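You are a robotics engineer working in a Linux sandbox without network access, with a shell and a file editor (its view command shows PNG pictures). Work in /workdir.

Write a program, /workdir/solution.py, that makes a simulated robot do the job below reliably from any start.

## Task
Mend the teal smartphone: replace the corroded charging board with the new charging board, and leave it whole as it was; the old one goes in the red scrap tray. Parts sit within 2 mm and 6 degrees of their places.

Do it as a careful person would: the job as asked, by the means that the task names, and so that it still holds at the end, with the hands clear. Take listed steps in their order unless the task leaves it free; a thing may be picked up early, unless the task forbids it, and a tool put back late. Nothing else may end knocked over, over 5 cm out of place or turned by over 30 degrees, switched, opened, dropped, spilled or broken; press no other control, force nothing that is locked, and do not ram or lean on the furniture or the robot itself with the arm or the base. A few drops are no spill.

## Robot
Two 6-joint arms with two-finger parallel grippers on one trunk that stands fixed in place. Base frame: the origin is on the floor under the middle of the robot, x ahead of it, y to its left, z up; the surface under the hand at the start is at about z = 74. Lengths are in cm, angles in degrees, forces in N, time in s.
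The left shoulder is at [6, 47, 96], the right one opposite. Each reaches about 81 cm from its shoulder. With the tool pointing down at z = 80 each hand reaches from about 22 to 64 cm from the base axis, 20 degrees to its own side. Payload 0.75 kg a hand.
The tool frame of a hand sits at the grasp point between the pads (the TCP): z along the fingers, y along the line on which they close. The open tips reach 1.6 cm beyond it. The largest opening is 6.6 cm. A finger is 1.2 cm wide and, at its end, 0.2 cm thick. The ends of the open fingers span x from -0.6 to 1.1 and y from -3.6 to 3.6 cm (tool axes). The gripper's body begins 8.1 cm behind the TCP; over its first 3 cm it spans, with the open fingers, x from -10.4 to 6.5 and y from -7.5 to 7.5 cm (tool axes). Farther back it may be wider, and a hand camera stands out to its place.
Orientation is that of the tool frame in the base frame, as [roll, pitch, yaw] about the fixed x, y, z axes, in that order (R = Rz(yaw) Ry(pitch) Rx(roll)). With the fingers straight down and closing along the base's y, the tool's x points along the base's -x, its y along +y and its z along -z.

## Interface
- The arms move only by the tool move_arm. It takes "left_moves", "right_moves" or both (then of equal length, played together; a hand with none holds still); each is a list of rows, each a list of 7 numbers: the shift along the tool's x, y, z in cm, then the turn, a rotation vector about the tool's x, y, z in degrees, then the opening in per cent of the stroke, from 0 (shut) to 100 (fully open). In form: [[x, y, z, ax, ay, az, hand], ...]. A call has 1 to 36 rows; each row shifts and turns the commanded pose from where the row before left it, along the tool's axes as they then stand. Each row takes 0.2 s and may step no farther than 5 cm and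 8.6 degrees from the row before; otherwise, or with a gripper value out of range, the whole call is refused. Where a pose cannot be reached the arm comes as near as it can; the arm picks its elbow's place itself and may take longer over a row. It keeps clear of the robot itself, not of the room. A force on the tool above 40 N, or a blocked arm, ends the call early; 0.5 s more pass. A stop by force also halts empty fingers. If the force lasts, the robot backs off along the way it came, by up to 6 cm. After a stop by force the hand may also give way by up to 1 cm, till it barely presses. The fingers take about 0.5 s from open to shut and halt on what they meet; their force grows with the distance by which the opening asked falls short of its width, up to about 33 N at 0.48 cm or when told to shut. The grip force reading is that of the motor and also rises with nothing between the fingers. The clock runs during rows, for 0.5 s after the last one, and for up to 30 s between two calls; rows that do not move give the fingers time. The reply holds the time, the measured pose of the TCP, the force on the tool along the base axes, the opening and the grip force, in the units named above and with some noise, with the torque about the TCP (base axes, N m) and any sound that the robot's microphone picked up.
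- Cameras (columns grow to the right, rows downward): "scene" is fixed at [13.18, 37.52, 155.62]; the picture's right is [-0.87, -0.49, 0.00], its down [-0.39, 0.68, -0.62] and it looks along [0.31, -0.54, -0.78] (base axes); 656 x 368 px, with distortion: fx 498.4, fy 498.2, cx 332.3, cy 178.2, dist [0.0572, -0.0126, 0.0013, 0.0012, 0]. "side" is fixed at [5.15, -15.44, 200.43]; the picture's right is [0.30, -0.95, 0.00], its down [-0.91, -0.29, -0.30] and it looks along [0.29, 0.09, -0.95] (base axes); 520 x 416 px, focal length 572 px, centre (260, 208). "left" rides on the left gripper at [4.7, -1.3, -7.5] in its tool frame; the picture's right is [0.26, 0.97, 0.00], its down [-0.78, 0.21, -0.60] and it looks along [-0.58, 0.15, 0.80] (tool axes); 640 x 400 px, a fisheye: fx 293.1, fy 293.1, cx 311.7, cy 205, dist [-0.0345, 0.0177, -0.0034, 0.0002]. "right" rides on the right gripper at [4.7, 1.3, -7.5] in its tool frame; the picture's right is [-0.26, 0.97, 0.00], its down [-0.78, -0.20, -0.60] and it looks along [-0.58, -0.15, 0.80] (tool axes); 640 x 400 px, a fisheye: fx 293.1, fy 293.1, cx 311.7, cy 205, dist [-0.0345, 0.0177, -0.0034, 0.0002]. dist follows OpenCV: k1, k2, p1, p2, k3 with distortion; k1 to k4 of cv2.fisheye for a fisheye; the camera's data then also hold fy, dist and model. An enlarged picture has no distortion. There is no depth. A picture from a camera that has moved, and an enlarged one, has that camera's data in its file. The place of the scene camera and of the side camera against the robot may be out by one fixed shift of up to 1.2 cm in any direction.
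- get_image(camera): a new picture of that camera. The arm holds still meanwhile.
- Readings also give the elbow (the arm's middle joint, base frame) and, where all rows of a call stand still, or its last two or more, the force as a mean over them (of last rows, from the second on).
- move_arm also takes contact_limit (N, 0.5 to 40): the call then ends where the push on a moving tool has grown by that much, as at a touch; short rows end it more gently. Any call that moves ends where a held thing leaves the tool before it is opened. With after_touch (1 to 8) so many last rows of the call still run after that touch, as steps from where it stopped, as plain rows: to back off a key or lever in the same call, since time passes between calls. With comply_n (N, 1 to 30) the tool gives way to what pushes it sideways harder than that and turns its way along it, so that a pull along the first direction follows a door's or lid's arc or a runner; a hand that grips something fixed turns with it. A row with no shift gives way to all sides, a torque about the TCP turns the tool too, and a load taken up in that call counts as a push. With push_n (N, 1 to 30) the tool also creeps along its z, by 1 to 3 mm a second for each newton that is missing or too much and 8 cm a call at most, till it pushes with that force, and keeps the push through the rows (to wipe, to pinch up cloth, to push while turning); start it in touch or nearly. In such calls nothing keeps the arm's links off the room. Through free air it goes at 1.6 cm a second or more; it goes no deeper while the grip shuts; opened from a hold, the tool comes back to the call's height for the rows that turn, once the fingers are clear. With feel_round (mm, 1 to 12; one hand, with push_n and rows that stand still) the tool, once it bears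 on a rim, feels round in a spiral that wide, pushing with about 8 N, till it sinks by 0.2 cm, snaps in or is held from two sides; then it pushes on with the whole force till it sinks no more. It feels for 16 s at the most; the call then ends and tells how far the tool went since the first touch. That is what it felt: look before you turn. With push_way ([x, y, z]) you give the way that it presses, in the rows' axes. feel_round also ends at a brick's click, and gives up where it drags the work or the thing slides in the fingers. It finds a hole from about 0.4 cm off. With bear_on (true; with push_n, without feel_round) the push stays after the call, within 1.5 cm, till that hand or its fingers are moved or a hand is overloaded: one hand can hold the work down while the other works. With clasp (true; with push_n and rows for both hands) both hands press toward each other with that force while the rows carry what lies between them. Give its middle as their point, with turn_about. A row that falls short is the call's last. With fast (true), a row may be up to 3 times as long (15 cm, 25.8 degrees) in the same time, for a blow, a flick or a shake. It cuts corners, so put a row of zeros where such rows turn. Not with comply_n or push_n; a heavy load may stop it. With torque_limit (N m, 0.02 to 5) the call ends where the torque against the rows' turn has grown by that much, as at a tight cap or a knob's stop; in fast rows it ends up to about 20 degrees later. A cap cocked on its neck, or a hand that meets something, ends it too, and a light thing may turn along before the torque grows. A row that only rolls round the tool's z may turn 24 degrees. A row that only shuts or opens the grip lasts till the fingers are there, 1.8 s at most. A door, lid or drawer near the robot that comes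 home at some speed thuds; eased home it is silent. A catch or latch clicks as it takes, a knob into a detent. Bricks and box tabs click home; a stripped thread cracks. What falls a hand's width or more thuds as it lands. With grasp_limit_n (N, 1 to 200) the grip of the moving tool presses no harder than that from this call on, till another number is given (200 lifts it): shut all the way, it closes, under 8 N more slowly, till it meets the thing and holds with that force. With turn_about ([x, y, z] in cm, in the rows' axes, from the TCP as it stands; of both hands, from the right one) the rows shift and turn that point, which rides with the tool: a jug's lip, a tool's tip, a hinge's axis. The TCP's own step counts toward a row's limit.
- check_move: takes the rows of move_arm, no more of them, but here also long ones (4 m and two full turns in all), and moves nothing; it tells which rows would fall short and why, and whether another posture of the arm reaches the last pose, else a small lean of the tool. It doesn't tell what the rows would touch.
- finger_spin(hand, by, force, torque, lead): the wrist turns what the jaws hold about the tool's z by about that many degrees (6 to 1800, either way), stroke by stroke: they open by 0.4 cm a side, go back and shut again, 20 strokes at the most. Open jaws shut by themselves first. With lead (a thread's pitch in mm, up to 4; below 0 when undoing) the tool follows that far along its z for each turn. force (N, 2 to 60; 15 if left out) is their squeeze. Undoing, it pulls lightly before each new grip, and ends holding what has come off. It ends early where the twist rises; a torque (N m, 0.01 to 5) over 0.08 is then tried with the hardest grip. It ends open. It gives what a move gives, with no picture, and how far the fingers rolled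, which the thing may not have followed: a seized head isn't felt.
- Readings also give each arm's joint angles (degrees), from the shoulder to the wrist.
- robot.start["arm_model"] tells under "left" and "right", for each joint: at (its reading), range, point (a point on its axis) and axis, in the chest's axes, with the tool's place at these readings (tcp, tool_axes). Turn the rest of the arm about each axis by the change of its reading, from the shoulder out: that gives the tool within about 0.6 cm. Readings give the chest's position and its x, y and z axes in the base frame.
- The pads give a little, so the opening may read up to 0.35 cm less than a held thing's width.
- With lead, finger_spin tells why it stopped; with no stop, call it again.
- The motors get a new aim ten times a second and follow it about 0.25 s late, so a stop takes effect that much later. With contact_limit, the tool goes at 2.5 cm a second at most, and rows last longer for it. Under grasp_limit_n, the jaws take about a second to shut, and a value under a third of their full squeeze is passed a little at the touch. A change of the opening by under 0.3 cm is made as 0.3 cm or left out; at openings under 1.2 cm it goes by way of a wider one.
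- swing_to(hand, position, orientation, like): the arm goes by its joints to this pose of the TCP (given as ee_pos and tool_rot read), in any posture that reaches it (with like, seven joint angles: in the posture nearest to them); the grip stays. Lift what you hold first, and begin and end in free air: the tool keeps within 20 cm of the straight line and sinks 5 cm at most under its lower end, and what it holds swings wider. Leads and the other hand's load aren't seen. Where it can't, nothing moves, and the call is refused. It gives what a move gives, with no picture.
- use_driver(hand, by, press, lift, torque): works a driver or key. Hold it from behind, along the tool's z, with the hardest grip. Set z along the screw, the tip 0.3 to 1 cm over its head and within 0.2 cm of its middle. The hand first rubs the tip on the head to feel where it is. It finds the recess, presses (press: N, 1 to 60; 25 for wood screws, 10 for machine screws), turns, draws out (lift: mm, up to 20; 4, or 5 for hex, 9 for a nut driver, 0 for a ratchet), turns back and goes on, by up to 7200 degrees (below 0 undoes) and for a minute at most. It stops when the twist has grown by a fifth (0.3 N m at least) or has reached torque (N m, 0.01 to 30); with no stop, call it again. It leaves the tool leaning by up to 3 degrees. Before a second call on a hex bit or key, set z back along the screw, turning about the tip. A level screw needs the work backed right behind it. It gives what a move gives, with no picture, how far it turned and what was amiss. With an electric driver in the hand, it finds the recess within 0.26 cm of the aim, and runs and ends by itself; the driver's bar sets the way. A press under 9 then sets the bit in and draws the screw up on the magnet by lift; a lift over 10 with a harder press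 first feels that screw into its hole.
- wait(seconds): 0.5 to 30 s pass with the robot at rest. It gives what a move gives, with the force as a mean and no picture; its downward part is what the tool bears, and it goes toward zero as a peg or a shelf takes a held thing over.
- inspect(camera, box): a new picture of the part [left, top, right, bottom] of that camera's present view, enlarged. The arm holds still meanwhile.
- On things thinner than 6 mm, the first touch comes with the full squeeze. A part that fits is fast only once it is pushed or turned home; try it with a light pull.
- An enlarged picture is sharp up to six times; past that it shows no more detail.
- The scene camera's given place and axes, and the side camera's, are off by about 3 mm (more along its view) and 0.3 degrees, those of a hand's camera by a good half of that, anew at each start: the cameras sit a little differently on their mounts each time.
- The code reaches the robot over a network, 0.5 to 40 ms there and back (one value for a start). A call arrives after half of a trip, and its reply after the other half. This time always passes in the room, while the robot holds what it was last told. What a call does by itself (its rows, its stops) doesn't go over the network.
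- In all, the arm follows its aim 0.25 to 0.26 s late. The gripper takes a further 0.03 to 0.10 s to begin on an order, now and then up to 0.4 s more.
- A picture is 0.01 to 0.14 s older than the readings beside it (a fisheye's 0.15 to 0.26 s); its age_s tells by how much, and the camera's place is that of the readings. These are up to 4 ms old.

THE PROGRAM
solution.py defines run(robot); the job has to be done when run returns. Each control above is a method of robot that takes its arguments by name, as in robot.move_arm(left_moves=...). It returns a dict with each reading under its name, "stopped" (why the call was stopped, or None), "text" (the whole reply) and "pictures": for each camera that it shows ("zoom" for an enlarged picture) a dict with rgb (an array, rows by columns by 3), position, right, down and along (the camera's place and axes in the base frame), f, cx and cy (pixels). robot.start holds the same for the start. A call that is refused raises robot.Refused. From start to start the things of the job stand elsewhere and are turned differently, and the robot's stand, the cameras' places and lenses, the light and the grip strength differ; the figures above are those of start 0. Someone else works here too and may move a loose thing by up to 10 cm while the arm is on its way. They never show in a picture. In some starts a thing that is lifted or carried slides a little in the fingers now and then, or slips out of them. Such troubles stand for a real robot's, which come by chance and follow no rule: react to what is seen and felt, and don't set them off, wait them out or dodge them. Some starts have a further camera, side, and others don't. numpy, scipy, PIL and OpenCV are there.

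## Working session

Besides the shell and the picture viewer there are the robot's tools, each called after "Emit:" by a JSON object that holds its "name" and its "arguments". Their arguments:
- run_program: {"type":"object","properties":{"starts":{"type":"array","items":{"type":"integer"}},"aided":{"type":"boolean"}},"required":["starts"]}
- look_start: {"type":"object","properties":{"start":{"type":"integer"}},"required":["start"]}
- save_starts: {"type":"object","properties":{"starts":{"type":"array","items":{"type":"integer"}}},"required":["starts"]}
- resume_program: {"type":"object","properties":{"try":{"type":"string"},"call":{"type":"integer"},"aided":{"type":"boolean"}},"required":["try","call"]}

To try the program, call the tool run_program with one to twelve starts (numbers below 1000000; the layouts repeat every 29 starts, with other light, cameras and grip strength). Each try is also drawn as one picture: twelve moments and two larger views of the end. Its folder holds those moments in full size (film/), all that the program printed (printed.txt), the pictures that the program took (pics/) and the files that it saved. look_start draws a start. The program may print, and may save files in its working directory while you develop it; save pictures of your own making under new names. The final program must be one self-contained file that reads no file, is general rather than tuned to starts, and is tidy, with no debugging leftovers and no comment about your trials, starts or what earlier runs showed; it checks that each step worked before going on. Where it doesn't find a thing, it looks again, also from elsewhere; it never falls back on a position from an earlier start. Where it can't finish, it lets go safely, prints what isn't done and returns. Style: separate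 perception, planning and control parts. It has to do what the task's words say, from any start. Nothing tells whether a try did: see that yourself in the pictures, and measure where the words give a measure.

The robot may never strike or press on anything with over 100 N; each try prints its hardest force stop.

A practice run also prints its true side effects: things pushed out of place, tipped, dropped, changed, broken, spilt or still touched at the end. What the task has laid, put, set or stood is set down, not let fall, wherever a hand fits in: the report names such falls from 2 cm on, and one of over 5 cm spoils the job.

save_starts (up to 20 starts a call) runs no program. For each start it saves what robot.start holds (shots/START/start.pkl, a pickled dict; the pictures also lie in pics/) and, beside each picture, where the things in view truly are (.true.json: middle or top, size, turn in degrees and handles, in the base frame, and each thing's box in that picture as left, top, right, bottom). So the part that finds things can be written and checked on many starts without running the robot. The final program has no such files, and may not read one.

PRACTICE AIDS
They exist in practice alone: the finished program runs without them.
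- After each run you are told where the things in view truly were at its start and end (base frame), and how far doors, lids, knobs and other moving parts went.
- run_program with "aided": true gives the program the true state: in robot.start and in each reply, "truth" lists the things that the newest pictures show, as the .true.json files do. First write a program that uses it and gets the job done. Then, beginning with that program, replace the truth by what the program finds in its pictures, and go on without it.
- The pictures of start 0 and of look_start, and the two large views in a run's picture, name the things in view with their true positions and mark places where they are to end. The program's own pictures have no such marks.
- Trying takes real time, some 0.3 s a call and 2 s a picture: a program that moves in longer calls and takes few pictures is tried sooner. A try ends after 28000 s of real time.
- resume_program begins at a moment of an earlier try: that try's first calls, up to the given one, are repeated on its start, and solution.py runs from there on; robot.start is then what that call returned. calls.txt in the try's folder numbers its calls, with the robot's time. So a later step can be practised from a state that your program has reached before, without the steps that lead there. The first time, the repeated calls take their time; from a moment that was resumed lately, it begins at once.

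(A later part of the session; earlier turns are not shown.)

```bash
cd /workdir && cat src/k_handling.py
```

```text
class Handling:
    """Looking for things, and taking, setting down, seating and pressing one part."""

    def __init__(self, robot):
        self.robot, self.bench, self.space = robot, Bench(), FreeSpace()
        self.arms, self.hands, self.active = [Arm(robot, side) for side in ("right", "left")], [], None

    # ---- getting about

    def cruise(self, part=None):
        """The height of the finger tips at which they, and a part that may swing in them, pass over everything."""
        top = max(apply(thing.pose, thing.corners())[:, 2].max() for thing in self.bench.known() if thing is not part)
        if part and part.hand:
            corners = apply(part.pose, part.corners()) - part.hand.tip[:3, 3]
            swing = 0.15 * np.linalg.norm(corners[:, :2], axis=1).max()
            return max(top + 0.9, min(top + 0.9 + swing, BENCH + 4.6)) - corners[:, 2].min()
        return top + 1.5

    def retire(self, hand):
        """Take an empty hand up and to its own side, out of the other's way."""
        if self.bench.held_by(hand) is None:
            hand.rise(max(0.0, 8 - hand.tip[2, 3]), pace=2.0)
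            hand.arm.stand_aside()

    def use(self, hand):
        if self.active not in (None, hand):
            self.retire(self.active)
        self.active = hand
        if not hand.oriented:
            self.orient(hand)

    # ---- looking

    def orient(self, hand):
        """Find how a hand's camera sits and, where it can, the holder; gives the views that showed the holder."""
        bench, views = self.bench, []
        hand.arm.opening = 100.0
        body = Body([solid for thing in [bench.holder, *bench.phone()] for solid in thing.body.solids])
        shoulder = apply(hand.base, hand.arm.chain.shoulder)
        heading = np.degrees(np.arctan2(-shoulder[1], -shoulder[0]))
        for back, height, yaw in ((5, 14, 0), (15, 9, 0), (12, 14, heading), (18, 7, heading), (8, 18, -heading / 2)):
            hand.travel(vantage(hand, turn([0, 0, yaw]) @ [-back, 0, 0], height, attitude(yaw)), height)
            if hand.clarity < 0.86:
                hand.calibrate()
            view = hand.look()
            for place in likely_places(view, body, 0.0, np.zeros(2), 8, count=2, yaws=range(-12, 13, 4)):
                hand.correct(place)
                view.pose = hand.camera
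                if bench.anchor(hand, view, 1.2):
                    views.append(view)
                    break
                hand.correct(inverse(place))
                view.pose = hand.camera
            if views and hand.clarity >= 0.86:
                break
        hand.oriented = True
        return views

    def search(self, thing, near):
        """Look for a thing from one place after another, and more closely at what may be it."""
        bench, thing.lost, thing.seated = self.bench, True, False
        load = bench.held_by(self.active)
        hands = [self.active] + [hand for hand in self.hands if hand is not self.active and not load]
        height, lean = (self.cruise(load), load.lean) if load else (7.0, 0)
        stances = [(0, lean), (90, lean), (-90, lean)] + ([] if load else [(0, -25)])
        best = 0.42, None
        for hand, tip, middle in lookouts(hands, self.space, near, height, stances):
            self.use(hand)
            hand.arm.opening = 0.0 if load else 100.0
            hand.travel(tip, min(height, 6))
            view = hand.look()
            if np.linalg.norm(tip[:2, 3]) < 14:
                bench.anchor(hand, view, 0.7)
            bench.review(hand, view)
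            spots = []
            for score, place in bench.identify(hand, view, thing, bench.guesses(view, thing, middle, 15)):
                spot = apply(place, thing.body.middle)
                new = all(np.linalg.norm(spot - old) > 1 for old in spots)
                if new and score > 0.15 and best[0] < 0.62 and len(spots) < 3:
                    spots.append(spot)
                    closer = hand.look(apply(place, thing.corners(1.0)))
                    best = best_of([best] + [bench.rate(hand, closer, thing, guess)
                                             for guess in [place, *bench.guesses(closer, thing, spot[:2], 1.5)]])
                    log("search", thing.name, tip, score, spot, best[0], best[1])  # DEV
            if best[0] >= 0.62:
                break
        if best[1] is None:
            raise Trouble(f"the {thing.name} is not to be seen")
        thing.place, thing.lost = best[1], False
        truth()  # DEV

    def phone_view(self, hand, point=None):
        """A picture of the part of the phone round a point or the fingers, by which the hand's pose is corrected."""
        middle = np.clip(hand.tip[:3, 3] if point is None else point, [-4, -1, 0.5], [2, 1, 0.5])
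        view = hand.look([middle + (x, y, 0) for x in (-4.2, 4.2) for y in (-4.6, 4.6)])
        if not self.bench.anchor(hand, view, 0.3 if hand.tip[2, 3] < 2.5 else 0.7):
            raise Trouble("the holder is not to be seen")
        return view

    def watch(self, hand, part, reach):
        """Look at a part under the fingers; it may be off by reach."""
        bench = self.bench
        if part.over_holder:
            view = self.phone_view(hand)
            latched = part.seated and part.presses
            found = latched or bench.measure(hand, view, part, 0.4 * reach, 5 * reach, 0.1 * reach, 1.5 * reach)
            found = found or reach < 0.5 or part.seated and (part.misses or bench.resembles(hand, view, part) > 0.4)
            if part.seated and not found:
                part.grip.misses += 1
                raise Trouble(f"the {part.name} does not seem to lie in its seat")
        else:
            view = hand.look(apply(part.place, part.corners(reach + 0.2)))
            found = bench.measure(hand, view, part, reach, 10 * reach, 0.4 * reach, 1.5 * reach, close_up=True)
            resemblance = bench.resembles(hand, view, part)
            log("resembles", part.name, resemblance)  # DEV
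            found = resemblance > 0.7 or found and (reach < 0.5 or resemblance > 0.25)
        if not found:
            part.lost = True
            raise Trouble(f"the {part.name} is not where it was")

    def spot_is_clear(self, hand, part, place):
        """Look, from beside it, whether the bench is still bare where a held part is to go."""
        outline = footprint(part, place, 0.2)
        tip = place @ inverse(part.in_hand)
        tip[2, 3] = self.cruise(part)
        hand.travel(sidelong(hand, part, tip, outline, self.space), tip[2, 3])
        points, marked = marks_on_bench(hand.look(), sum(self.bench.surroundings(hand), []), outline.mean(0), 9)
        inside = Delaunay(outline).find_simplex(points[:, :2]) >= 0
        log("spot check", part.name, int(inside.sum()), int((marked & inside).sum()), int(marked.sum()))  # DEV
        if (marked & inside).sum() < 8:
            return True
        self.space.block(points[marked])
        return False

    # ---- handling one part

    def pick(self, part, hand, grip, lean, play):
        self.use(hand)
        part.grip, part.lean = grip, lean
        hand.arm.opening = min(100.0, 100 * (grip.width + play) / STROKE)
        clear = part.body.high[2] - grip.point[2] + 0.4
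        hand.travel(raised(part.place @ part.hold, clear + 2.2), self.cruise())
        self.watch(hand, part, 1.0)
        hand.go(raised(part.place @ part.hold, clear + 0.2), pace=1.0)
        grip.misses += 1
        for _ in range(2):
            self.approach(hand, part, clear, 0.15)
            if -self.grip_error(hand, part)[2] > clear + 0.8:
                raise Trouble(f"something stops the fingers above the {part.name}")
            if np.abs(self.grip_error(hand, part)[:2]).max() < 0.13:
                break
        if part.over_holder:
            self.reach_in(hand, part)
        else:
            self.stand_by(hand, part, play)
        snaps = hand.arm.snaps - bool(part.seated and part.presses)
        hand.grip(0, part.squeeze)
        log("grip", lean, part.grips.index(grip), play, self.grip_error(hand, part), hand)  # DEV
        too_high = part.seated and -self.grip_error(hand, part)[2] > 0.17 + 0.05 * part.misses
        if too_high or not self.grips(hand, part):
            self.adjust_grip(hand, part)
            raise Trouble(f"the fingers did not close well on the {part.name}")
        for other in part.grips:
            other.misses = 0
        taken = step_of(inverse(part.place @ part.hold) @ hand.tip) * [1, 0, 1, 0, 1, 0]
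        part.hand, part.in_hand, part.seated = hand, inverse(part.hold @ nudge(taken)), False
        start = hand.tip
        for twist in (0, 4, -4, None):
            self.lift(part)
            if hand.arm.snaps >= snaps or self.frame_stays(hand):
                return self.check_grip(part)
            hand.go(start, 0.2, learn=0.0)
            log("back", hand.tip[:3, 3] - start[:3, 3], hand)  # DEV
            if twist is not None:
                square = self.bench.frame.place @ pose(part.grip.point, yaw=twist) @ pose(-part.grip.point)
                hand.settle(raised(square @ inverse(part.in_hand), 0.05), apply(part.in_hand, part.base()), 0.1, 0.2, 3)
                log("squared", hand.tip[:3, 3] - start[:3, 3], yaw_of(part.pose), hand)  # DEV
        self.let_go(hand, part, play)
        raise Trouble(f"the {part.name} sticks in the frame")

    def lift(self, part):
        hand, start = part.hand, part.hand.tip
        for height, pace in ((0.45, 0.15), (1.0, 0.2), (2.0, 0.35), (3.0, 0.5), (4.0, 0.5)):
            hand.go(raised(start, height), pace, learn=0.0)
            log("lift", height, hand.tip[:3, 3] - start[:3, 3])  # DEV
            if hand.tip[2, 3] - start[2, 3] > 0.6:
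                return
        raise Trouble(f"the {part.name} does not come loose")

    def frame_stays(self, hand):
        """Look whether the phone's frame, which was heard to leave its catch, is still in the holder."""
        bench = self.bench
        view = hand.look(bench.holder.corners())
        result = bench.match(hand, view, [bench.holder], np.eye(4), [0.3, 0.3, 0.3, 3, 3, 3], 0.3, 1)
        view.pose = inverse(result.motion) @ view.pose
        result = bench.match(hand, view, bench.phone(), bench.frame.place, [0.1, 0.1, 0.01, 0.01, 0.01, 0.5], 0.15, 0)
        log("frame stays", result.support, result.count)  # DEV
        return result.support > 0.5

    def drag(self, part):
        """Slide a part over the bench, under the shut finger tips, to where it can be gripped."""
        hand, tip, shift = drag_plan(self.bench, self.space, part, self.hands)
        on_part = inverse(part.place) @ tip
        self.use(hand)
        hand.arm.opening = 100.0
        hand.travel(raised(tip, 2.0), self.cruise())
        self.bench.measure(hand, hand.look(apply(part.place, part.corners(1.2))), part, 1.0, 10, 0.1, 1.0)
        hand.grip(0)
        hand.settle(raised(part.place @ on_part, 0.4), [(0, 0, 0)], 0.2, 0.2)
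        hand.touch()
        log("drag", part.name, shift, hand)  # DEV
        hand.slide(shift)
        log("dragged", hand)  # DEV
        hand.rise(1.5, pace=0.3)
        part.move(pose(shift))
        for grip in part.grips:
            grip.misses = 0
        self.search(part, part.middle)

    def grips(self, hand, part):
        return abs(hand.arm.gap - (part.grip.width - 0.1)) < 0.2

    def check_grip(self, part):
        if not self.grips(part.hand, part):
            raise Trouble(f"the {part.name} slipped out of the fingers")

    def adjust_grip(self, hand, part):
        """After a grip that closed on something else, aim a little higher; after one that missed, a little lower."""
        if part.seated:
            part.grip.point[2] += 0.05 * np.sign(hand.arm.gap - part.grip.width)
        hand.grip(max(part.grip.width, hand.arm.gap) + 0.5)

    def grip_error(self, hand, part):
        """How far the finger tips are from their place on a part: along them, across them and downward."""
        level = inverse(part.grip.hold(0))
        return (level @ inverse(part.place) @ hand.tip - level @ part.hold)[:3, 3]

    def approach(self, hand, part, height, upright):
        points = [(0, sign * part.grip.width / 2, 0) for sign in (-1, 1)]
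        hand.settle(raised(part.place @ part.hold, height), points, 0.12, upright, tries=3)
        self.watch(hand, part, 0.3)
        log("pick", part.name, height, self.grip_error(hand, part), hand)  # DEV

    def reach_in(self, hand, part):
        """Bring the open fingers to a part in the phone, by sight."""
        for tries_left in range(4, -1, -1):
            self.approach(hand, part, 0.0, 0.06)
            if (np.abs(self.grip_error(hand, part)) < [0.2, 0.2, 0.08]).all() or not tries_left:
                hand.relax()
                log("relaxed", self.grip_error(hand, part))  # DEV
                if (np.abs(self.grip_error(hand, part)) < [0.25, 0.25, 0.12]).all():
                    return

    def stand_by(self, hand, part, play):
        """Stand the open fingers down on either side of a part, which tells just how low it lies."""
        def above_sole(height):
            return raised(part.place @ part.hold, part.sole - part.grip.point[2] + height)

        for attempt in range(4):
            if attempt:
                hand.rise(0.4, pace=0.2)
            hand.settle(above_sole(0.3), [(0, 0, 0)], min(0.15, play / 6), 0.2, 3)
            hand.touch()
            sole = apply(part.place, [*part.grip.point[:2], part.sole])
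            rise = hand.lowest - sole[2]
            log("touch", rise, hand)  # DEV
            if rise > 0.38 + 0.05 * part.misses:
                hand.rise(0.5, pace=0.2)
                break
            if rise > -0.6:
                sight = sole - hand.camera[:3, 3]
                part.move(pose(sight * rise / sight[2]))
            if part.step or rise <= -0.6:
                hand.settle(above_sole(part.step), [(0, 0, 0)], 0.2, 0.08)
                hand.relax()
            else:
                hand.ease()
            view = hand.look(apply(part.place, part.corners(0.7)))
            if not any(self.bench.measure(hand, view, part, reach, 10 * reach, 0.01, 0.5) for reach in (0.3, 0.8)):
                hand.rise(1.2, pace=0.3, rest=2)
                self.watch(hand, part, 1.0)
                if attempt < 2:
                    continue
                break
            log("eased", hand.lowest - sole[2] - rise, self.grip_error(hand, part), hand)  # DEV
            along, across, down = self.grip_error(hand, part)
            if (np.array([abs(along), abs(across), -down]) < np.array([0.25, 0.45, 0.15]) + 0.05 * attempt).all():
                return
        raise Trouble(f"the fingers do not come down beside the {part.name}")

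    def let_go(self, hand, part, play):
        part.place, part.hand = part.pose, None
        hand.grip(part.grip.width + play)

    def tip_for(self, part, place, tilt=0.0):
        """The pose of the finger tips that puts a held part at a pose, or stands it there on its edge by a tilt."""
        tip = place @ inverse(part.in_hand) @ pose(rotation=turn([0, -tilt, 0]))
        level, tilted = (apply(where, part.corners())[:, 2].min() for where in (place, tip @ part.in_hand))
        return raised(tip, level - tilted)

    def set_down(self, part, place, slack, tilt=0.0):
        """Set a held part down at a pose; False if it meets something higher above that than the slack."""
        hand, tip = part.hand, self.tip_for(part, place, tilt)
        hand.travel(raised(tip, 1.2), self.cruise(part))
        self.check_grip(part)
        hand.step(raised(tip, 0.25), learn=0.0)
        hand.touch()
        rise = hand.tip[2, 3] - tip[2, 3]
        log("set", part.name, rise, hand)  # DEV
        if rise > slack:
            hand.rise(1.5, pace=0.4)
            return False
        hand.correct(pose([0, 0, min(rise, 0.5)]))
        hand.ease()
        self.let_go(hand, part, 1.2)
        part.place = pose((part.middle - apply(place, part.body.middle)) * [1, 1, 0]) @ place
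        hand.rise(0.8, pace=0.3)
        hand.rise(2.4, rest=2)
        self.watch(hand, part, 0.7)
        log("lies", part.name, part.middle, yaw_of(part.place), tilt_of(part.place))  # DEV
        return True

    def misfit(self, part):
        """How far the lower corners of a part are beside their seat in the phone at most, and above it on the whole."""
        errors = apply(inverse(self.bench.frame.place) @ part.pose, part.base()) - part.base()
        log("   misfit", errors.mean(0))  # DEV
        return np.array([np.linalg.norm(errors[:, :2], axis=1).max(), errors[:, 2].mean()])

    def check_slide(self, part):
        """See from close up whether a narrow part has slid along the fingers, which a wider picture does not tell."""
        hand, before = part.hand, part.in_hand
        if not part.wide:
            view = hand.look(apply(part.pose, part.corners(0.7)))
            self.bench.measure(hand, view, part, 0.5, 5, 0.3, 1.0, close_up=True)
            slide = (apply(part.in_hand, part.body.middle) - apply(before, part.body.middle))[2]
            log("slide", slide)  # DEV
            if abs(slide) < 0.15:
                part.in_hand = before

    def find_in_fingers(self, part, view, reaches):
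        """Correct the pose of a held part by a view; it may have slid in the fingers or swung round them."""
        hand, before = part.hand, part.in_hand
        for reach, swing in [(reach, 0) for reach in reaches] + [(1.0, swing) for swing in (7, -7, 14, -14)]:
            part.in_hand = pose(rotation=turn([0, swing, 0])) @ before
            if self.bench.measure(hand, view, part, reach, 10 * reach, 0.1 * reach, 3 * reach):
                return
        part.in_hand = before
        raise Trouble(f"the {part.name} is not to be seen in the fingers")

    def seat(self, part):
        """Line a held part up just above its seat, and let it go."""
        bench, hand = self.bench, part.hand
        above = bench.frame.place @ inverse(part.in_hand)
        above[2, 3] = self.cruise(part)
        hand.travel(above, above[2, 3])
        self.check_slide(part)
        for attempt in range(15):
            self.check_grip(part)
            self.find_in_fingers(part, self.phone_view(hand), (0.4, 1.0) if attempt == 0 else (0.2, 0.5, 1.0))
            log("seat", part.name, step_of(inverse(part.hold) @ inverse(part.in_hand)))  # DEV
            if (self.misfit(part) < [0.06 + 0.004 * attempt, part.hover + 0.12]).all():
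                hand.relax()
                if (self.misfit(part) < [0.09 + 0.004 * attempt, part.hover + 0.2]).all():
                    self.let_go(hand, part, part.play)
                    return hand.rise(0.6, pace=0.2)
            points = apply(part.in_hand, part.base())
            goal = raised(bench.frame.place, part.hover) @ inverse(part.in_hand)
            if attempt % 5:
                hand.settle(goal, points, 0.05, 0.1, tries=5)
            else:
                hand.arm.offset[0] = 0.0
                hand.settle(raised(goal, 0.4), points, 0.15, 0.1, tries=2)
        raise Trouble(f"the {part.name} cannot be lined up with its seat")

    def locate(self, hand, part):
        """Find from its sides just how a part lies on the phone or the holder; False if it is not to be seen there."""
        bench, sightings = self.bench, []
        guess = part.place  # DEV
        hand.arm.opening = 100.0
        for tip in side_views(hand, part.middle):
            hand.travel(tip, 2.6)
            view = self.phone_view(hand, part.middle)
            if any(bench.measure(hand, view, part, reach, 12 * reach, 0.3 * reach, 6 * reach) for reach in (0.4, 1.2)):
                sightings.append((view, part.middle, bench.surroundings(hand, [part])))
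            log("side", yaw_of(tip), len(sightings), part.middle - apply(guess, part.body.middle), yaw_of(part.place), tilt_of(part.place))  # DEV
            if len(sightings) == part.sides:
                triangulate(part, sightings)
                return True
        return False

    def is_seated(self, hand, part, slack):
        """Draw the hand back and look whether a part lies in its seat, or loose on its catch, within the slack."""
        hand.rise(max(0.0, 2.6 - hand.tip[2, 3]))
        part.place, part.seated = self.bench.frame.place.copy(), False
        part.lost = not self.locate(hand, part)
        log("check", part.name, not part.lost, tilt_of(part.place))  # DEV
        part.seated = not part.lost and (self.misfit(part) < [slack + 0.08, slack + 0.25 * bool(part.presses)]).all()
        truth()  # DEV
        if part.seated:
            part.place = self.bench.frame.place.copy()
        return part.seated

    def press(self, hand, part, point):
        """Push on a point of a part with the shut finger tips, till it snaps home."""
        top = self.bench.frame.place @ pose(point)
        lean = easiest_lean(hand, lambda lean: [top @ pose(rotation=attitude(0, lean))])[0]
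        slant = np.sin(np.radians(lean))
        spot = top @ pose([0.3 * np.sign(slant), 0, 0.5 * abs(slant)], attitude(0, lean))
        hand.arm.opening, snaps = 0.0, hand.arm.snaps
        hand.travel(raised(spot, 1.5), self.cruise())
        hand.grip(0)
        self.phone_view(hand)
        hand.settle(raised(spot, 0.5), [(0, 0, 0)], 0.1, 0.15)
        hand.touch()
        log("press", lean, hand.tip[:3, 3] - spot[:3, 3], hand)  # DEV
        if hand.arm.snaps <= snaps:
            hand.bear(32)
        log("pressed", hand.tip[:3, 3] - spot[:3, 3])  # DEV
        hand.rise(0.8, pace=0.3)
```

```bash
cd /workdir && cat src/l_repair.py src/z_run.py && cat tools/dev.py
```

```text
TRIES = 7


class Repair(Handling):
    """The steps of the job.  Each goes on from the state that it finds, so it can be tried again."""

    failures = 0

    def steps(self):
        bench = self.bench
        return ([("look over the bench", self.survey, ())]
                + [(f"take out the {part.name}", self.take_out, (part,)) for part in bench.stack[::-1]]
                + [("put the corroded board in the scrap tray", self.scrap, (bench.old,))]
                + [(f"fit the {part.name}", self.install, (part,)) for part in [bench.new, *bench.stack]])

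    def survey(self):
        bench = self.bench
        for arm in self.arms:
            arm.stand_aside()
        holder, views = find_holder({name: self.robot.get_image(camera=name)["pictures"][name]
                                     for name in self.robot.start["pictures"]})
        self.hands = sorted((Hand(arm, holder) for arm in self.arms), key=lambda hand: hand.distance(np.zeros(3)))
        main = self.active = self.hands[0]
        close_views = self.orient(main)
        if not close_views:
            raise Trouble(f"the {main.side} hand's camera does not find the holder")
        for view in close_views + views:
            self.space.add(view)
        for thing, lift in ((bench.mat, 0.0), (bench.tray, 0.0), (bench.new, PEDESTAL)):
            rated = []
            for view in close_views + views:
                rated += bench.identify(main, view, thing, likely_places(view, thing.body, lift, np.zeros(2), 26))
            score, place = best_of(rated)
            log("survey", thing.name, score, place)  # DEV
            thing.place = place if score > 0.35 else None
            if score < 0.55 and thing is not bench.mat:
                self.search(thing, thing.middle if score > 0.35 else np.zeros(2))
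        bench.pad.place = bench.new.place.copy()
        self.hands.sort(key=lambda hand: hand.distance(np.zeros(3)) + 0.15 * hand.distance(bench.new.middle))
        self.reserve_spots()

    def reserve_spots(self):
        bench, main, grip = self.bench, self.hands[0], self.bench.new.grips[0]
        tray_hand = tray_plan(bench.tray, bench.old, self.hands)[0]
        if tray_hand is not main or lean_for(main, grip, [bench.new.place])[1] > 1.5:
            self.reserve(bench.new, [(hand, grip.hold(15)) for hand in self.hands])
        for part in sorted(bench.stack, key=lambda part: -np.prod((part.body.high - part.body.low)[:2])):
            self.reserve(part, [(main, part.grip.hold(lean_for(main, part.grip, [part.place])[0]))])

    def reserve(self, part, reachers):
        """Set a place on the bench aside for a part, if there is one that the (hand, hold) pairs reach."""
        self.space.spots.pop(part, None)
        for margin in (0.5, 0.1):
            place = self.space.find(part, self.bench.known(), reachers, np.array([-10.0, 0.0]), margin)
            if place is not None:
                self.space.spots[part] = place
                log("spot", part.name, apply(place, part.body.middle), yaw_of(place), len(reachers))  # DEV
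                return place
        return None

    def spot_for(self, part, reachers):
        """A place on the bench for a part, if need be one set aside for another part or seen to be taken before."""
        for relent in (lambda: None, self.space.spots.clear, lambda: self.space.blocked.fill(0)):
            relent()
            if self.reserve(part, reachers) is not None:
                return self.space.spots[part]
        raise Trouble(f"there is no room on the bench for the {part.name}")

    def park(self, part, others=()):
        """Set a held part down on the bare bench, where its own hand and the other (hand, hold) pairs reach it."""
        hand, reachers = part.hand, [(part.hand, part.hold), *others]
        place = self.space.spots.get(part)
        for attempt in range(6):
            if attempt or place is None or any(one.stretch(place @ hold) > REACH + 1 for one, hold in reachers):
                place = self.spot_for(part, reachers)
            if self.spot_is_clear(hand, part, place):
                if self.set_down(part, place, 0.55 + 0.15 * attempt):
                    return
                self.space.block(grid_over(footprint(part, place, 0)))
        raise Trouble(f"no bare place is to be found for the {part.name}")

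    def find(self, part):
        """Make sure where a part is that was lost, or that could not be taken from the holder."""
        if part.misses and part.over_holder and not (part.lost or part.hand or part.seated and part.presses):
            part.lost = not self.pinpoint(part)
        if part.lost:
            self.search(part, part.middle)
            if part.over_holder:
                self.pinpoint(part)

    def pinpoint(self, part):
        hand = min(self.hands, key=lambda hand: hand.distance(part.middle) + 3 * (hand is not self.active))
        self.use(hand)
        found = self.locate(hand, part)
        part.seated = part.seated and (self.misfit(part) < [0.18, 0.15]).all()
        return found

    def take(self, part, takers, goals):
        """Pick a part up; if it lies awkwardly on the bench, slide it free first."""
        cost, plan = grip_plan(self.bench, part, self.hands, takers, goals)
        if cost > 18 and apply(part.place, part.base())[:, 2].min() < BENCH + 0.3:
            self.drag(part)
            cost, plan = grip_plan(self.bench, part, self.hands, takers, goals)
        if plan is None:
            raise Trouble(f"the {part.name} lies out of reach")
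        self.pick(part, *plan)

    def bring(self, part, takers, goals):
        """Get a part into one of the hands that can take it to these poses, if need be by way of the bench."""
        grip = part.grips[0]
        for _ in range(3):
            if not part.hand:
                self.take(part, takers, goals)
            in_reach = all(part.hand.stretch(goal @ part.hold) < REACH + 2 for goal in goals)
            if part.hand in takers and part.grip is grip and in_reach:
                return
            hand = min(takers, key=lambda hand: lean_for(hand, grip, goals)[1] + (hand is not self.hands[0]))
            self.park(part, [(hand, grip.hold(max(15, lean_for(hand, grip, goals)[0])))])
        raise Trouble(f"neither hand can bring the {part.name} to its place")

    def take_out(self, part):
        self.find(part)
        if not part.hand and part.over_holder:
            self.take(part, self.hands, [])
        if part.hand:
            self.park(part)

    def scrap(self, part):
        bench, tray = self.bench, self.bench.tray
        if tray.lost:
            self.search(tray, tray.middle)
        self.find(part)
        outline = apply(inverse(tray.place) @ part.place, part.base())[:, :2]
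        if not part.hand and (np.abs(outline) < TRAY.high[:2]).all():
            return
        hand, place, lean = tray_plan(tray, part, self.hands)
        if bench.new in self.space.spots:
            self.space.spots[part] = self.space.spots[bench.new]
        self.bring(part, [hand], [])
        self.space.spots.pop(part, None)
        tip = self.tip_for(part, place, lean - part.lean)
        tip[2, 3] = self.cruise(part)
        hand.travel(tip, tip[2, 3])
        view = hand.look(apply(tray.place, tray.corners(1.0)))
        if not bench.measure(hand, view, tray, 1.5, 8, 0.3, 1.0) or bench.resembles(hand, view, tray) < 0.3:
            tray.lost = True
            raise Trouble("the scrap tray is not where it was")
        tray.place = pose([*tray.place[:2, 3], 0], yaw=yaw_of(tray.place))
        _, place, lean = tray_plan(tray, part, [hand])
        if not self.set_down(part, place, 0.55 + 0.2 * self.failures, lean - part.lean):
            raise Trouble("the corroded board does not come down on the tray's floor")

    def install(self, part):
        if part.hand:
            self.park(part)
        self.find(part)
        if part.bed and part.refusals > 1:
            self.take_out(part)
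            part.refusals = 0
            self.is_seated(self.active, part.bed, 0.12)
        if part.bed and not part.bed.seated:
            self.install(part.bed)
        self.bring(part, self.hands, [self.bench.frame.place])
        self.space.spots.pop(part, None)
        hand, snaps = part.hand, part.hand.arm.snaps
        self.seat(part)
        if not self.is_seated(hand, part, 0.095 + 0.02 * min(self.failures, 4)):
            part.refusals += 1
            raise Trouble(f"the {part.name} did not drop into its seat")
        for point in 2 * list(part.presses):
            if hand.arm.snaps <= snaps:
                self.press(hand, part, point)
        if part.presses and hand.arm.snaps <= snaps:
            part.seated, part.refusals = False, 2
            raise Trouble(f"the {part.name} did not snap home")

    # ---- when a step goes wrong

    def attempt(self, step, *arguments):
        for self.failures in range(TRIES):
            try:
                if self.failures:
                    self.recover()
                return step(*arguments)
            except Trouble as trouble:
                log("TROUBLE", trouble)  # DEV
                if self.failures == TRIES - 1:
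                    raise
                print(f"Trying again: {trouble}.")

    def recover(self):
        """Bring the working hand to a safe height, and note whether it has lost what it held."""
        hand = self.active
        if hand is None:
            return
        part = self.bench.held_by(hand)
        if part and not self.grips(hand, part):
            part.place, part.hand, part.lost = part.pose, None, True
            part = None
        hand.arm.stopped, hand.arm.offset = None, np.zeros(6)
        if not part and hand.arm.gap > 0.3 and hand.arm.opening == 0:
            hand.grip(hand.arm.gap + 0.8)
        hand.rise(max(0.0, self.cruise(part) - hand.tip[2, 3]), pace=0.4)

    def finish(self):
        """Set down what is still held, and take the hands clear."""
        if self.active is None:
            return
        for action in (self.recover, self.unload, lambda: self.retire(self.active)):
            try:
                action()
            except (Trouble, self.robot.Refused) as trouble:
                print(f"While letting go: {trouble}.")

    def unload(self):
        """Park a held part, or else lower it where it was taken from till it rests there."""
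        hand = self.active
        part = self.bench.held_by(hand)
        if part is None:
            return
        try:
            self.park(part)
        except Trouble:
            self.recover()
            if part.hand:
                hand.travel(raised(self.tip_for(part, part.place), 0.8), self.cruise(part))
                hand.touch()
                self.let_go(hand, part, part.play)


def run(robot):
    repair = Repair(robot)
    steps = repair.steps()
    try:
        while steps:
            _, step, arguments = steps[0]
            repair.attempt(step, *arguments)
            steps.pop(0)
    except Exception as trouble:
        print(f"Stopped: {trouble}.")
        print("Not done: " + "; ".join(name for name, _, _ in steps) + ".")
    else:
        print("The new charging board is in, the phone is closed, and the old board lies in the scrap tray.")
    repair.finish()
import pickle,json,os,time,traceback
np.set_printoptions(precision=2,suppress=True,linewidth=220)
DEV={'n':0,'pic':0,'fits':[],'calls':[],'truth':{},'origin':None}
def P(*a):
    with open('out.txt','a') as f: print(*a,file=f)
def log(*a):
    out=[]
    for x in a:
        if isinstance(x,Hand):
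            T=x.tip;x=f"| {x.side[0]} tip {T[:3,3]} F {x.arm.force.round(0)} gap {x.arm.gap} off {(x.arm.chain.solve(x.arm.aim,x.arm.joints)-x.arm.joints)[1:3].round(1)}"
        elif isinstance(x,np.ndarray) and x.shape==(4,4): x=f"{x[:3,3]} yaw {yaw_of(x):.1f}"
        elif isinstance(x,float): x=round(x,2)
        out.append(x)
    if out[0]=='   misfit':
        t=open('out.txt').read();open('out.txt','w').write(t[:-1]+' ~ '+str(out[1])+'\n');return
    P(DEV['n'],*out)
class Spy:
    def __init__(s,robot): s.r=robot; s.start=robot.start; s.Refused=robot.Refused
    def __getattr__(s,n):
        def f(**k):
            r=getattr(s.r,n)(**k); DEV['n']+=1; DEV['pic']+=len(r.get('pictures') or {})>0
            DEV['calls'].append((n,k,{a:b for a,b in r.items() if a!='pictures'}))
            for t in r.get('truth',[]): DEV['truth'][t['name']]=(DEV['n'],t)
            x=[l for l in r['text'].split('\n') if l.startswith(('heard','stopped','felt'))]
            if x or r.get('stopped'): P(DEV['n'],'  !!',x,r.get('stopped'))
            return r
        return f
def _names(L):
    g={id(v):k for k,v in globals().items() if isinstance(v,Body)};g.update({id(FINGERS[k]):k for k in(-1,1)})
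    return [(g.get(id(b),'?'),p.copy()) for b,p in L]
_fit=fit
def fit(view,movers,others,vague,pivot,spread,reach=0.3,twist=0.0):
    t=time.process_time();r=_fit(view,movers,others,vague,pivot,spread,reach,twist)
    m=_names(movers);d=step_of(inverse(pivot)@r.motion@pivot)
    DEV['fits'].append(dict(call=DEV['n'],pose=view.pose.copy(),movers=m,others=_names(others),vague=_names(vague),pivot=pivot.copy(),spread=spread,reach=reach,twist=twist,motion=r.motion,support=r.support,count=r.count))
    if reach<0.75 and twist!=6 and r.support<(0.5 if m[0][0] in('HOLDER','FRAME') else 0.62) and DEV['n']>4: P(DEV['n'],f'    fit#{len(DEV["fits"])-1}',m[0][0],f'r{reach:.1f} {r.support:.2f}/{r.count}',d[:3],d[3:].round(1),f'{time.process_time()-t:.1f}s')
    return r
_follow=Arm.follow
def follow(self,path,rest=0,learn=0.5,**o):
    q,off=self.joints.copy(),self.offset.copy();_follow(self,path,rest,learn,**o)
    DEV.setdefault('moves',[]).append(dict(n=DEV['n'],side=self.side,q=q,path=np.array(path),got=self.joints.copy(),off=off,aim=self.chain.solve(self.aim,self.joints),rest=rest,learn=learn,F=self.force,z=self.tool[2,3],hr=np.linalg.norm((apply(self.tool,self.chain.wrist)-self.chain.shoulder)[:2])))
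Arm.follow=follow
class Pk(pickle.Pickler):
    def persistent_id(s,o):
        if isinstance(o,Spy): return 'ROBOT'
        if isinstance(o,Body): return _names([(o,np.eye(4))])[0][0]
        if isinstance(o,type) and o.__name__ in('Repair','Bench','Hand','Arm','Chain','View','Thing','Part','Grip','FreeSpace'): return o.__name__
class Upk(pickle.Unpickler):
    def persistent_load(s,k): return s.robot if k=='ROBOT' else globals()[k]
SHORT={'white battery':'battery','square loudspeaker':'spk','charging coil':'coil','amber link cable':'cable','connector guard':'guard','corroded charging board':'old','teal back cover':'cover','new charging board':'new','smartphone frame':'frame','red scrap tray':'tray'}
SEEN={}
def truth():
    o=[]
    for n,(c,t) in DEV['truth'].items():
        if n in SHORT and c>=DEV['n']-1:
            if DEV['origin'] is None and n=='smartphone frame': DEV['origin']=np.array([*t['centre'][:2],75.4])
            if DEV['origin'] is not None: 
                x=f"{SHORT[n]} {','.join('%g'%v for v in (np.array(t['centre'])-DEV['origin']).round(1)+0)} y{t['yaw']+90:.0f} t{t['tilt']} z{t['foot_top_z'][0]-75.4:.1f}"
                if SEEN.get(n)!=x: o.append(x)
                SEEN[n]=x
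    if o: P('   T',' | '.join(o))
def inject(job,cfg,robot):
    """practice only: let go of carried parts at random, to exercise the recovery"""
    rng=np.random.default_rng(int(abs(robot.start['left_ee_pos'][0]*1000+robot.start['right_ee_pos'][1]*77))+cfg.get('seed',0));done=set();_travel=Hand.travel
    def travel(self,tip,floor):
        part=job.bench.held_by(self)
        if part and np.linalg.norm((tip-self.tip)[:2,3])>3 and len(done)<cfg.get('most',4) and part.name not in done and rng.random()<cfg['slip']*cfg.get('weights',{}).get(part.name,1):
            done.add(part.name)
            if self.tip[2,3]<floor-0.4: self.rise(floor-self.tip[2,3])
            path=self.arm.line(self.tool_for(raised(tip,max(0,floor-tip[2,3]))),2.0);k=int(rng.integers(0,max(1,len(path)-1)))
            if k: self.arm.follow(path[:k],learn=0.0)
            self.arm.opening=min(100.,100*(part.grip.width+0.5)/STROKE);self.arm.follow(path[k:k+3],learn=0.0);self.grip(0,self.squeeze)
            raise Trouble(f'INJECTED slip of the {part.name}')
        return _travel(self,tip,floor)
    if cfg.get('slip'): Hand.travel=travel
    if cfg.get('hook'): exec(open('/workdir/tools/'+cfg['hook']).read(),{**globals(),'job':job})
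def run(robot):
    cfg=json.load(open('/workdir/dev.json'));robot=Spy(robot);first=0
    if cfg.get('resume') and robot.start['time_s']>1:
        u=Upk(open('/workdir/runs/'+cfg['resume'],'rb'));u.robot=robot;job,first,DEV['n'],DEV['origin']=u.load()
        fresh=Bench()
        for a,b in zip(job.bench.things,fresh.things):
            for k,v in b.__dict__.items():
                if k not in('place','hand','in_hand','seated','lost','lean') or k not in a.__dict__: a.__dict__[k]=v
        for a in job.bench.things:
            if getattr(a,'bed',None) in fresh.things: a.bed=job.bench.things[fresh.things.index(a.bed)]
        for k,v in Repair(robot).__dict__.items(): job.__dict__.setdefault(k,v)
        for h in job.hands:
            if not hasattr(h.arm,"snaps"): h.arm.snaps=0;h.arm.offset=h.arm.offset+[0,0.6,0,0,0,0]
    else: job=Repair(robot)
    t0=time.time();inject(job,cfg,robot)
    try:
        for i,(name,step,args) in enumerate(job.steps()):
            if i<first: continue
            if i>=cfg.get('stop',99): break
            Pk(open(f's{i}.pkl','wb')).dump((job,i,DEV['n'],DEV['origin']))
            P('=====',i,name,'call',DEV['n'],f'real {time.time()-t0:.0f} cpu {time.process_time():.0f}')
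            job.attempt(step,*args) if hasattr(job,'attempt') else step(*args)
            truth()
        Pk(open(f's{i}.pkl' if i>=cfg.get('stop',99) else 'end.pkl','wb')).dump((job,i,DEV['n'],DEV['origin']))
        P('END call',DEV['n'],f'real {time.time()-t0:.0f}')
        if hasattr(job,'finish') and 'stop' not in cfg: job.finish()
    except Exception as e:
        P('FAILED',traceback.format_exc()[-900:]);print('FAILED',repr(e));truth()
        if hasattr(job,'finish') and 'stop' not in cfg: job.finish()
    finally:
        pickle.dump(DEV,open('dev.pkl','wb'))
```

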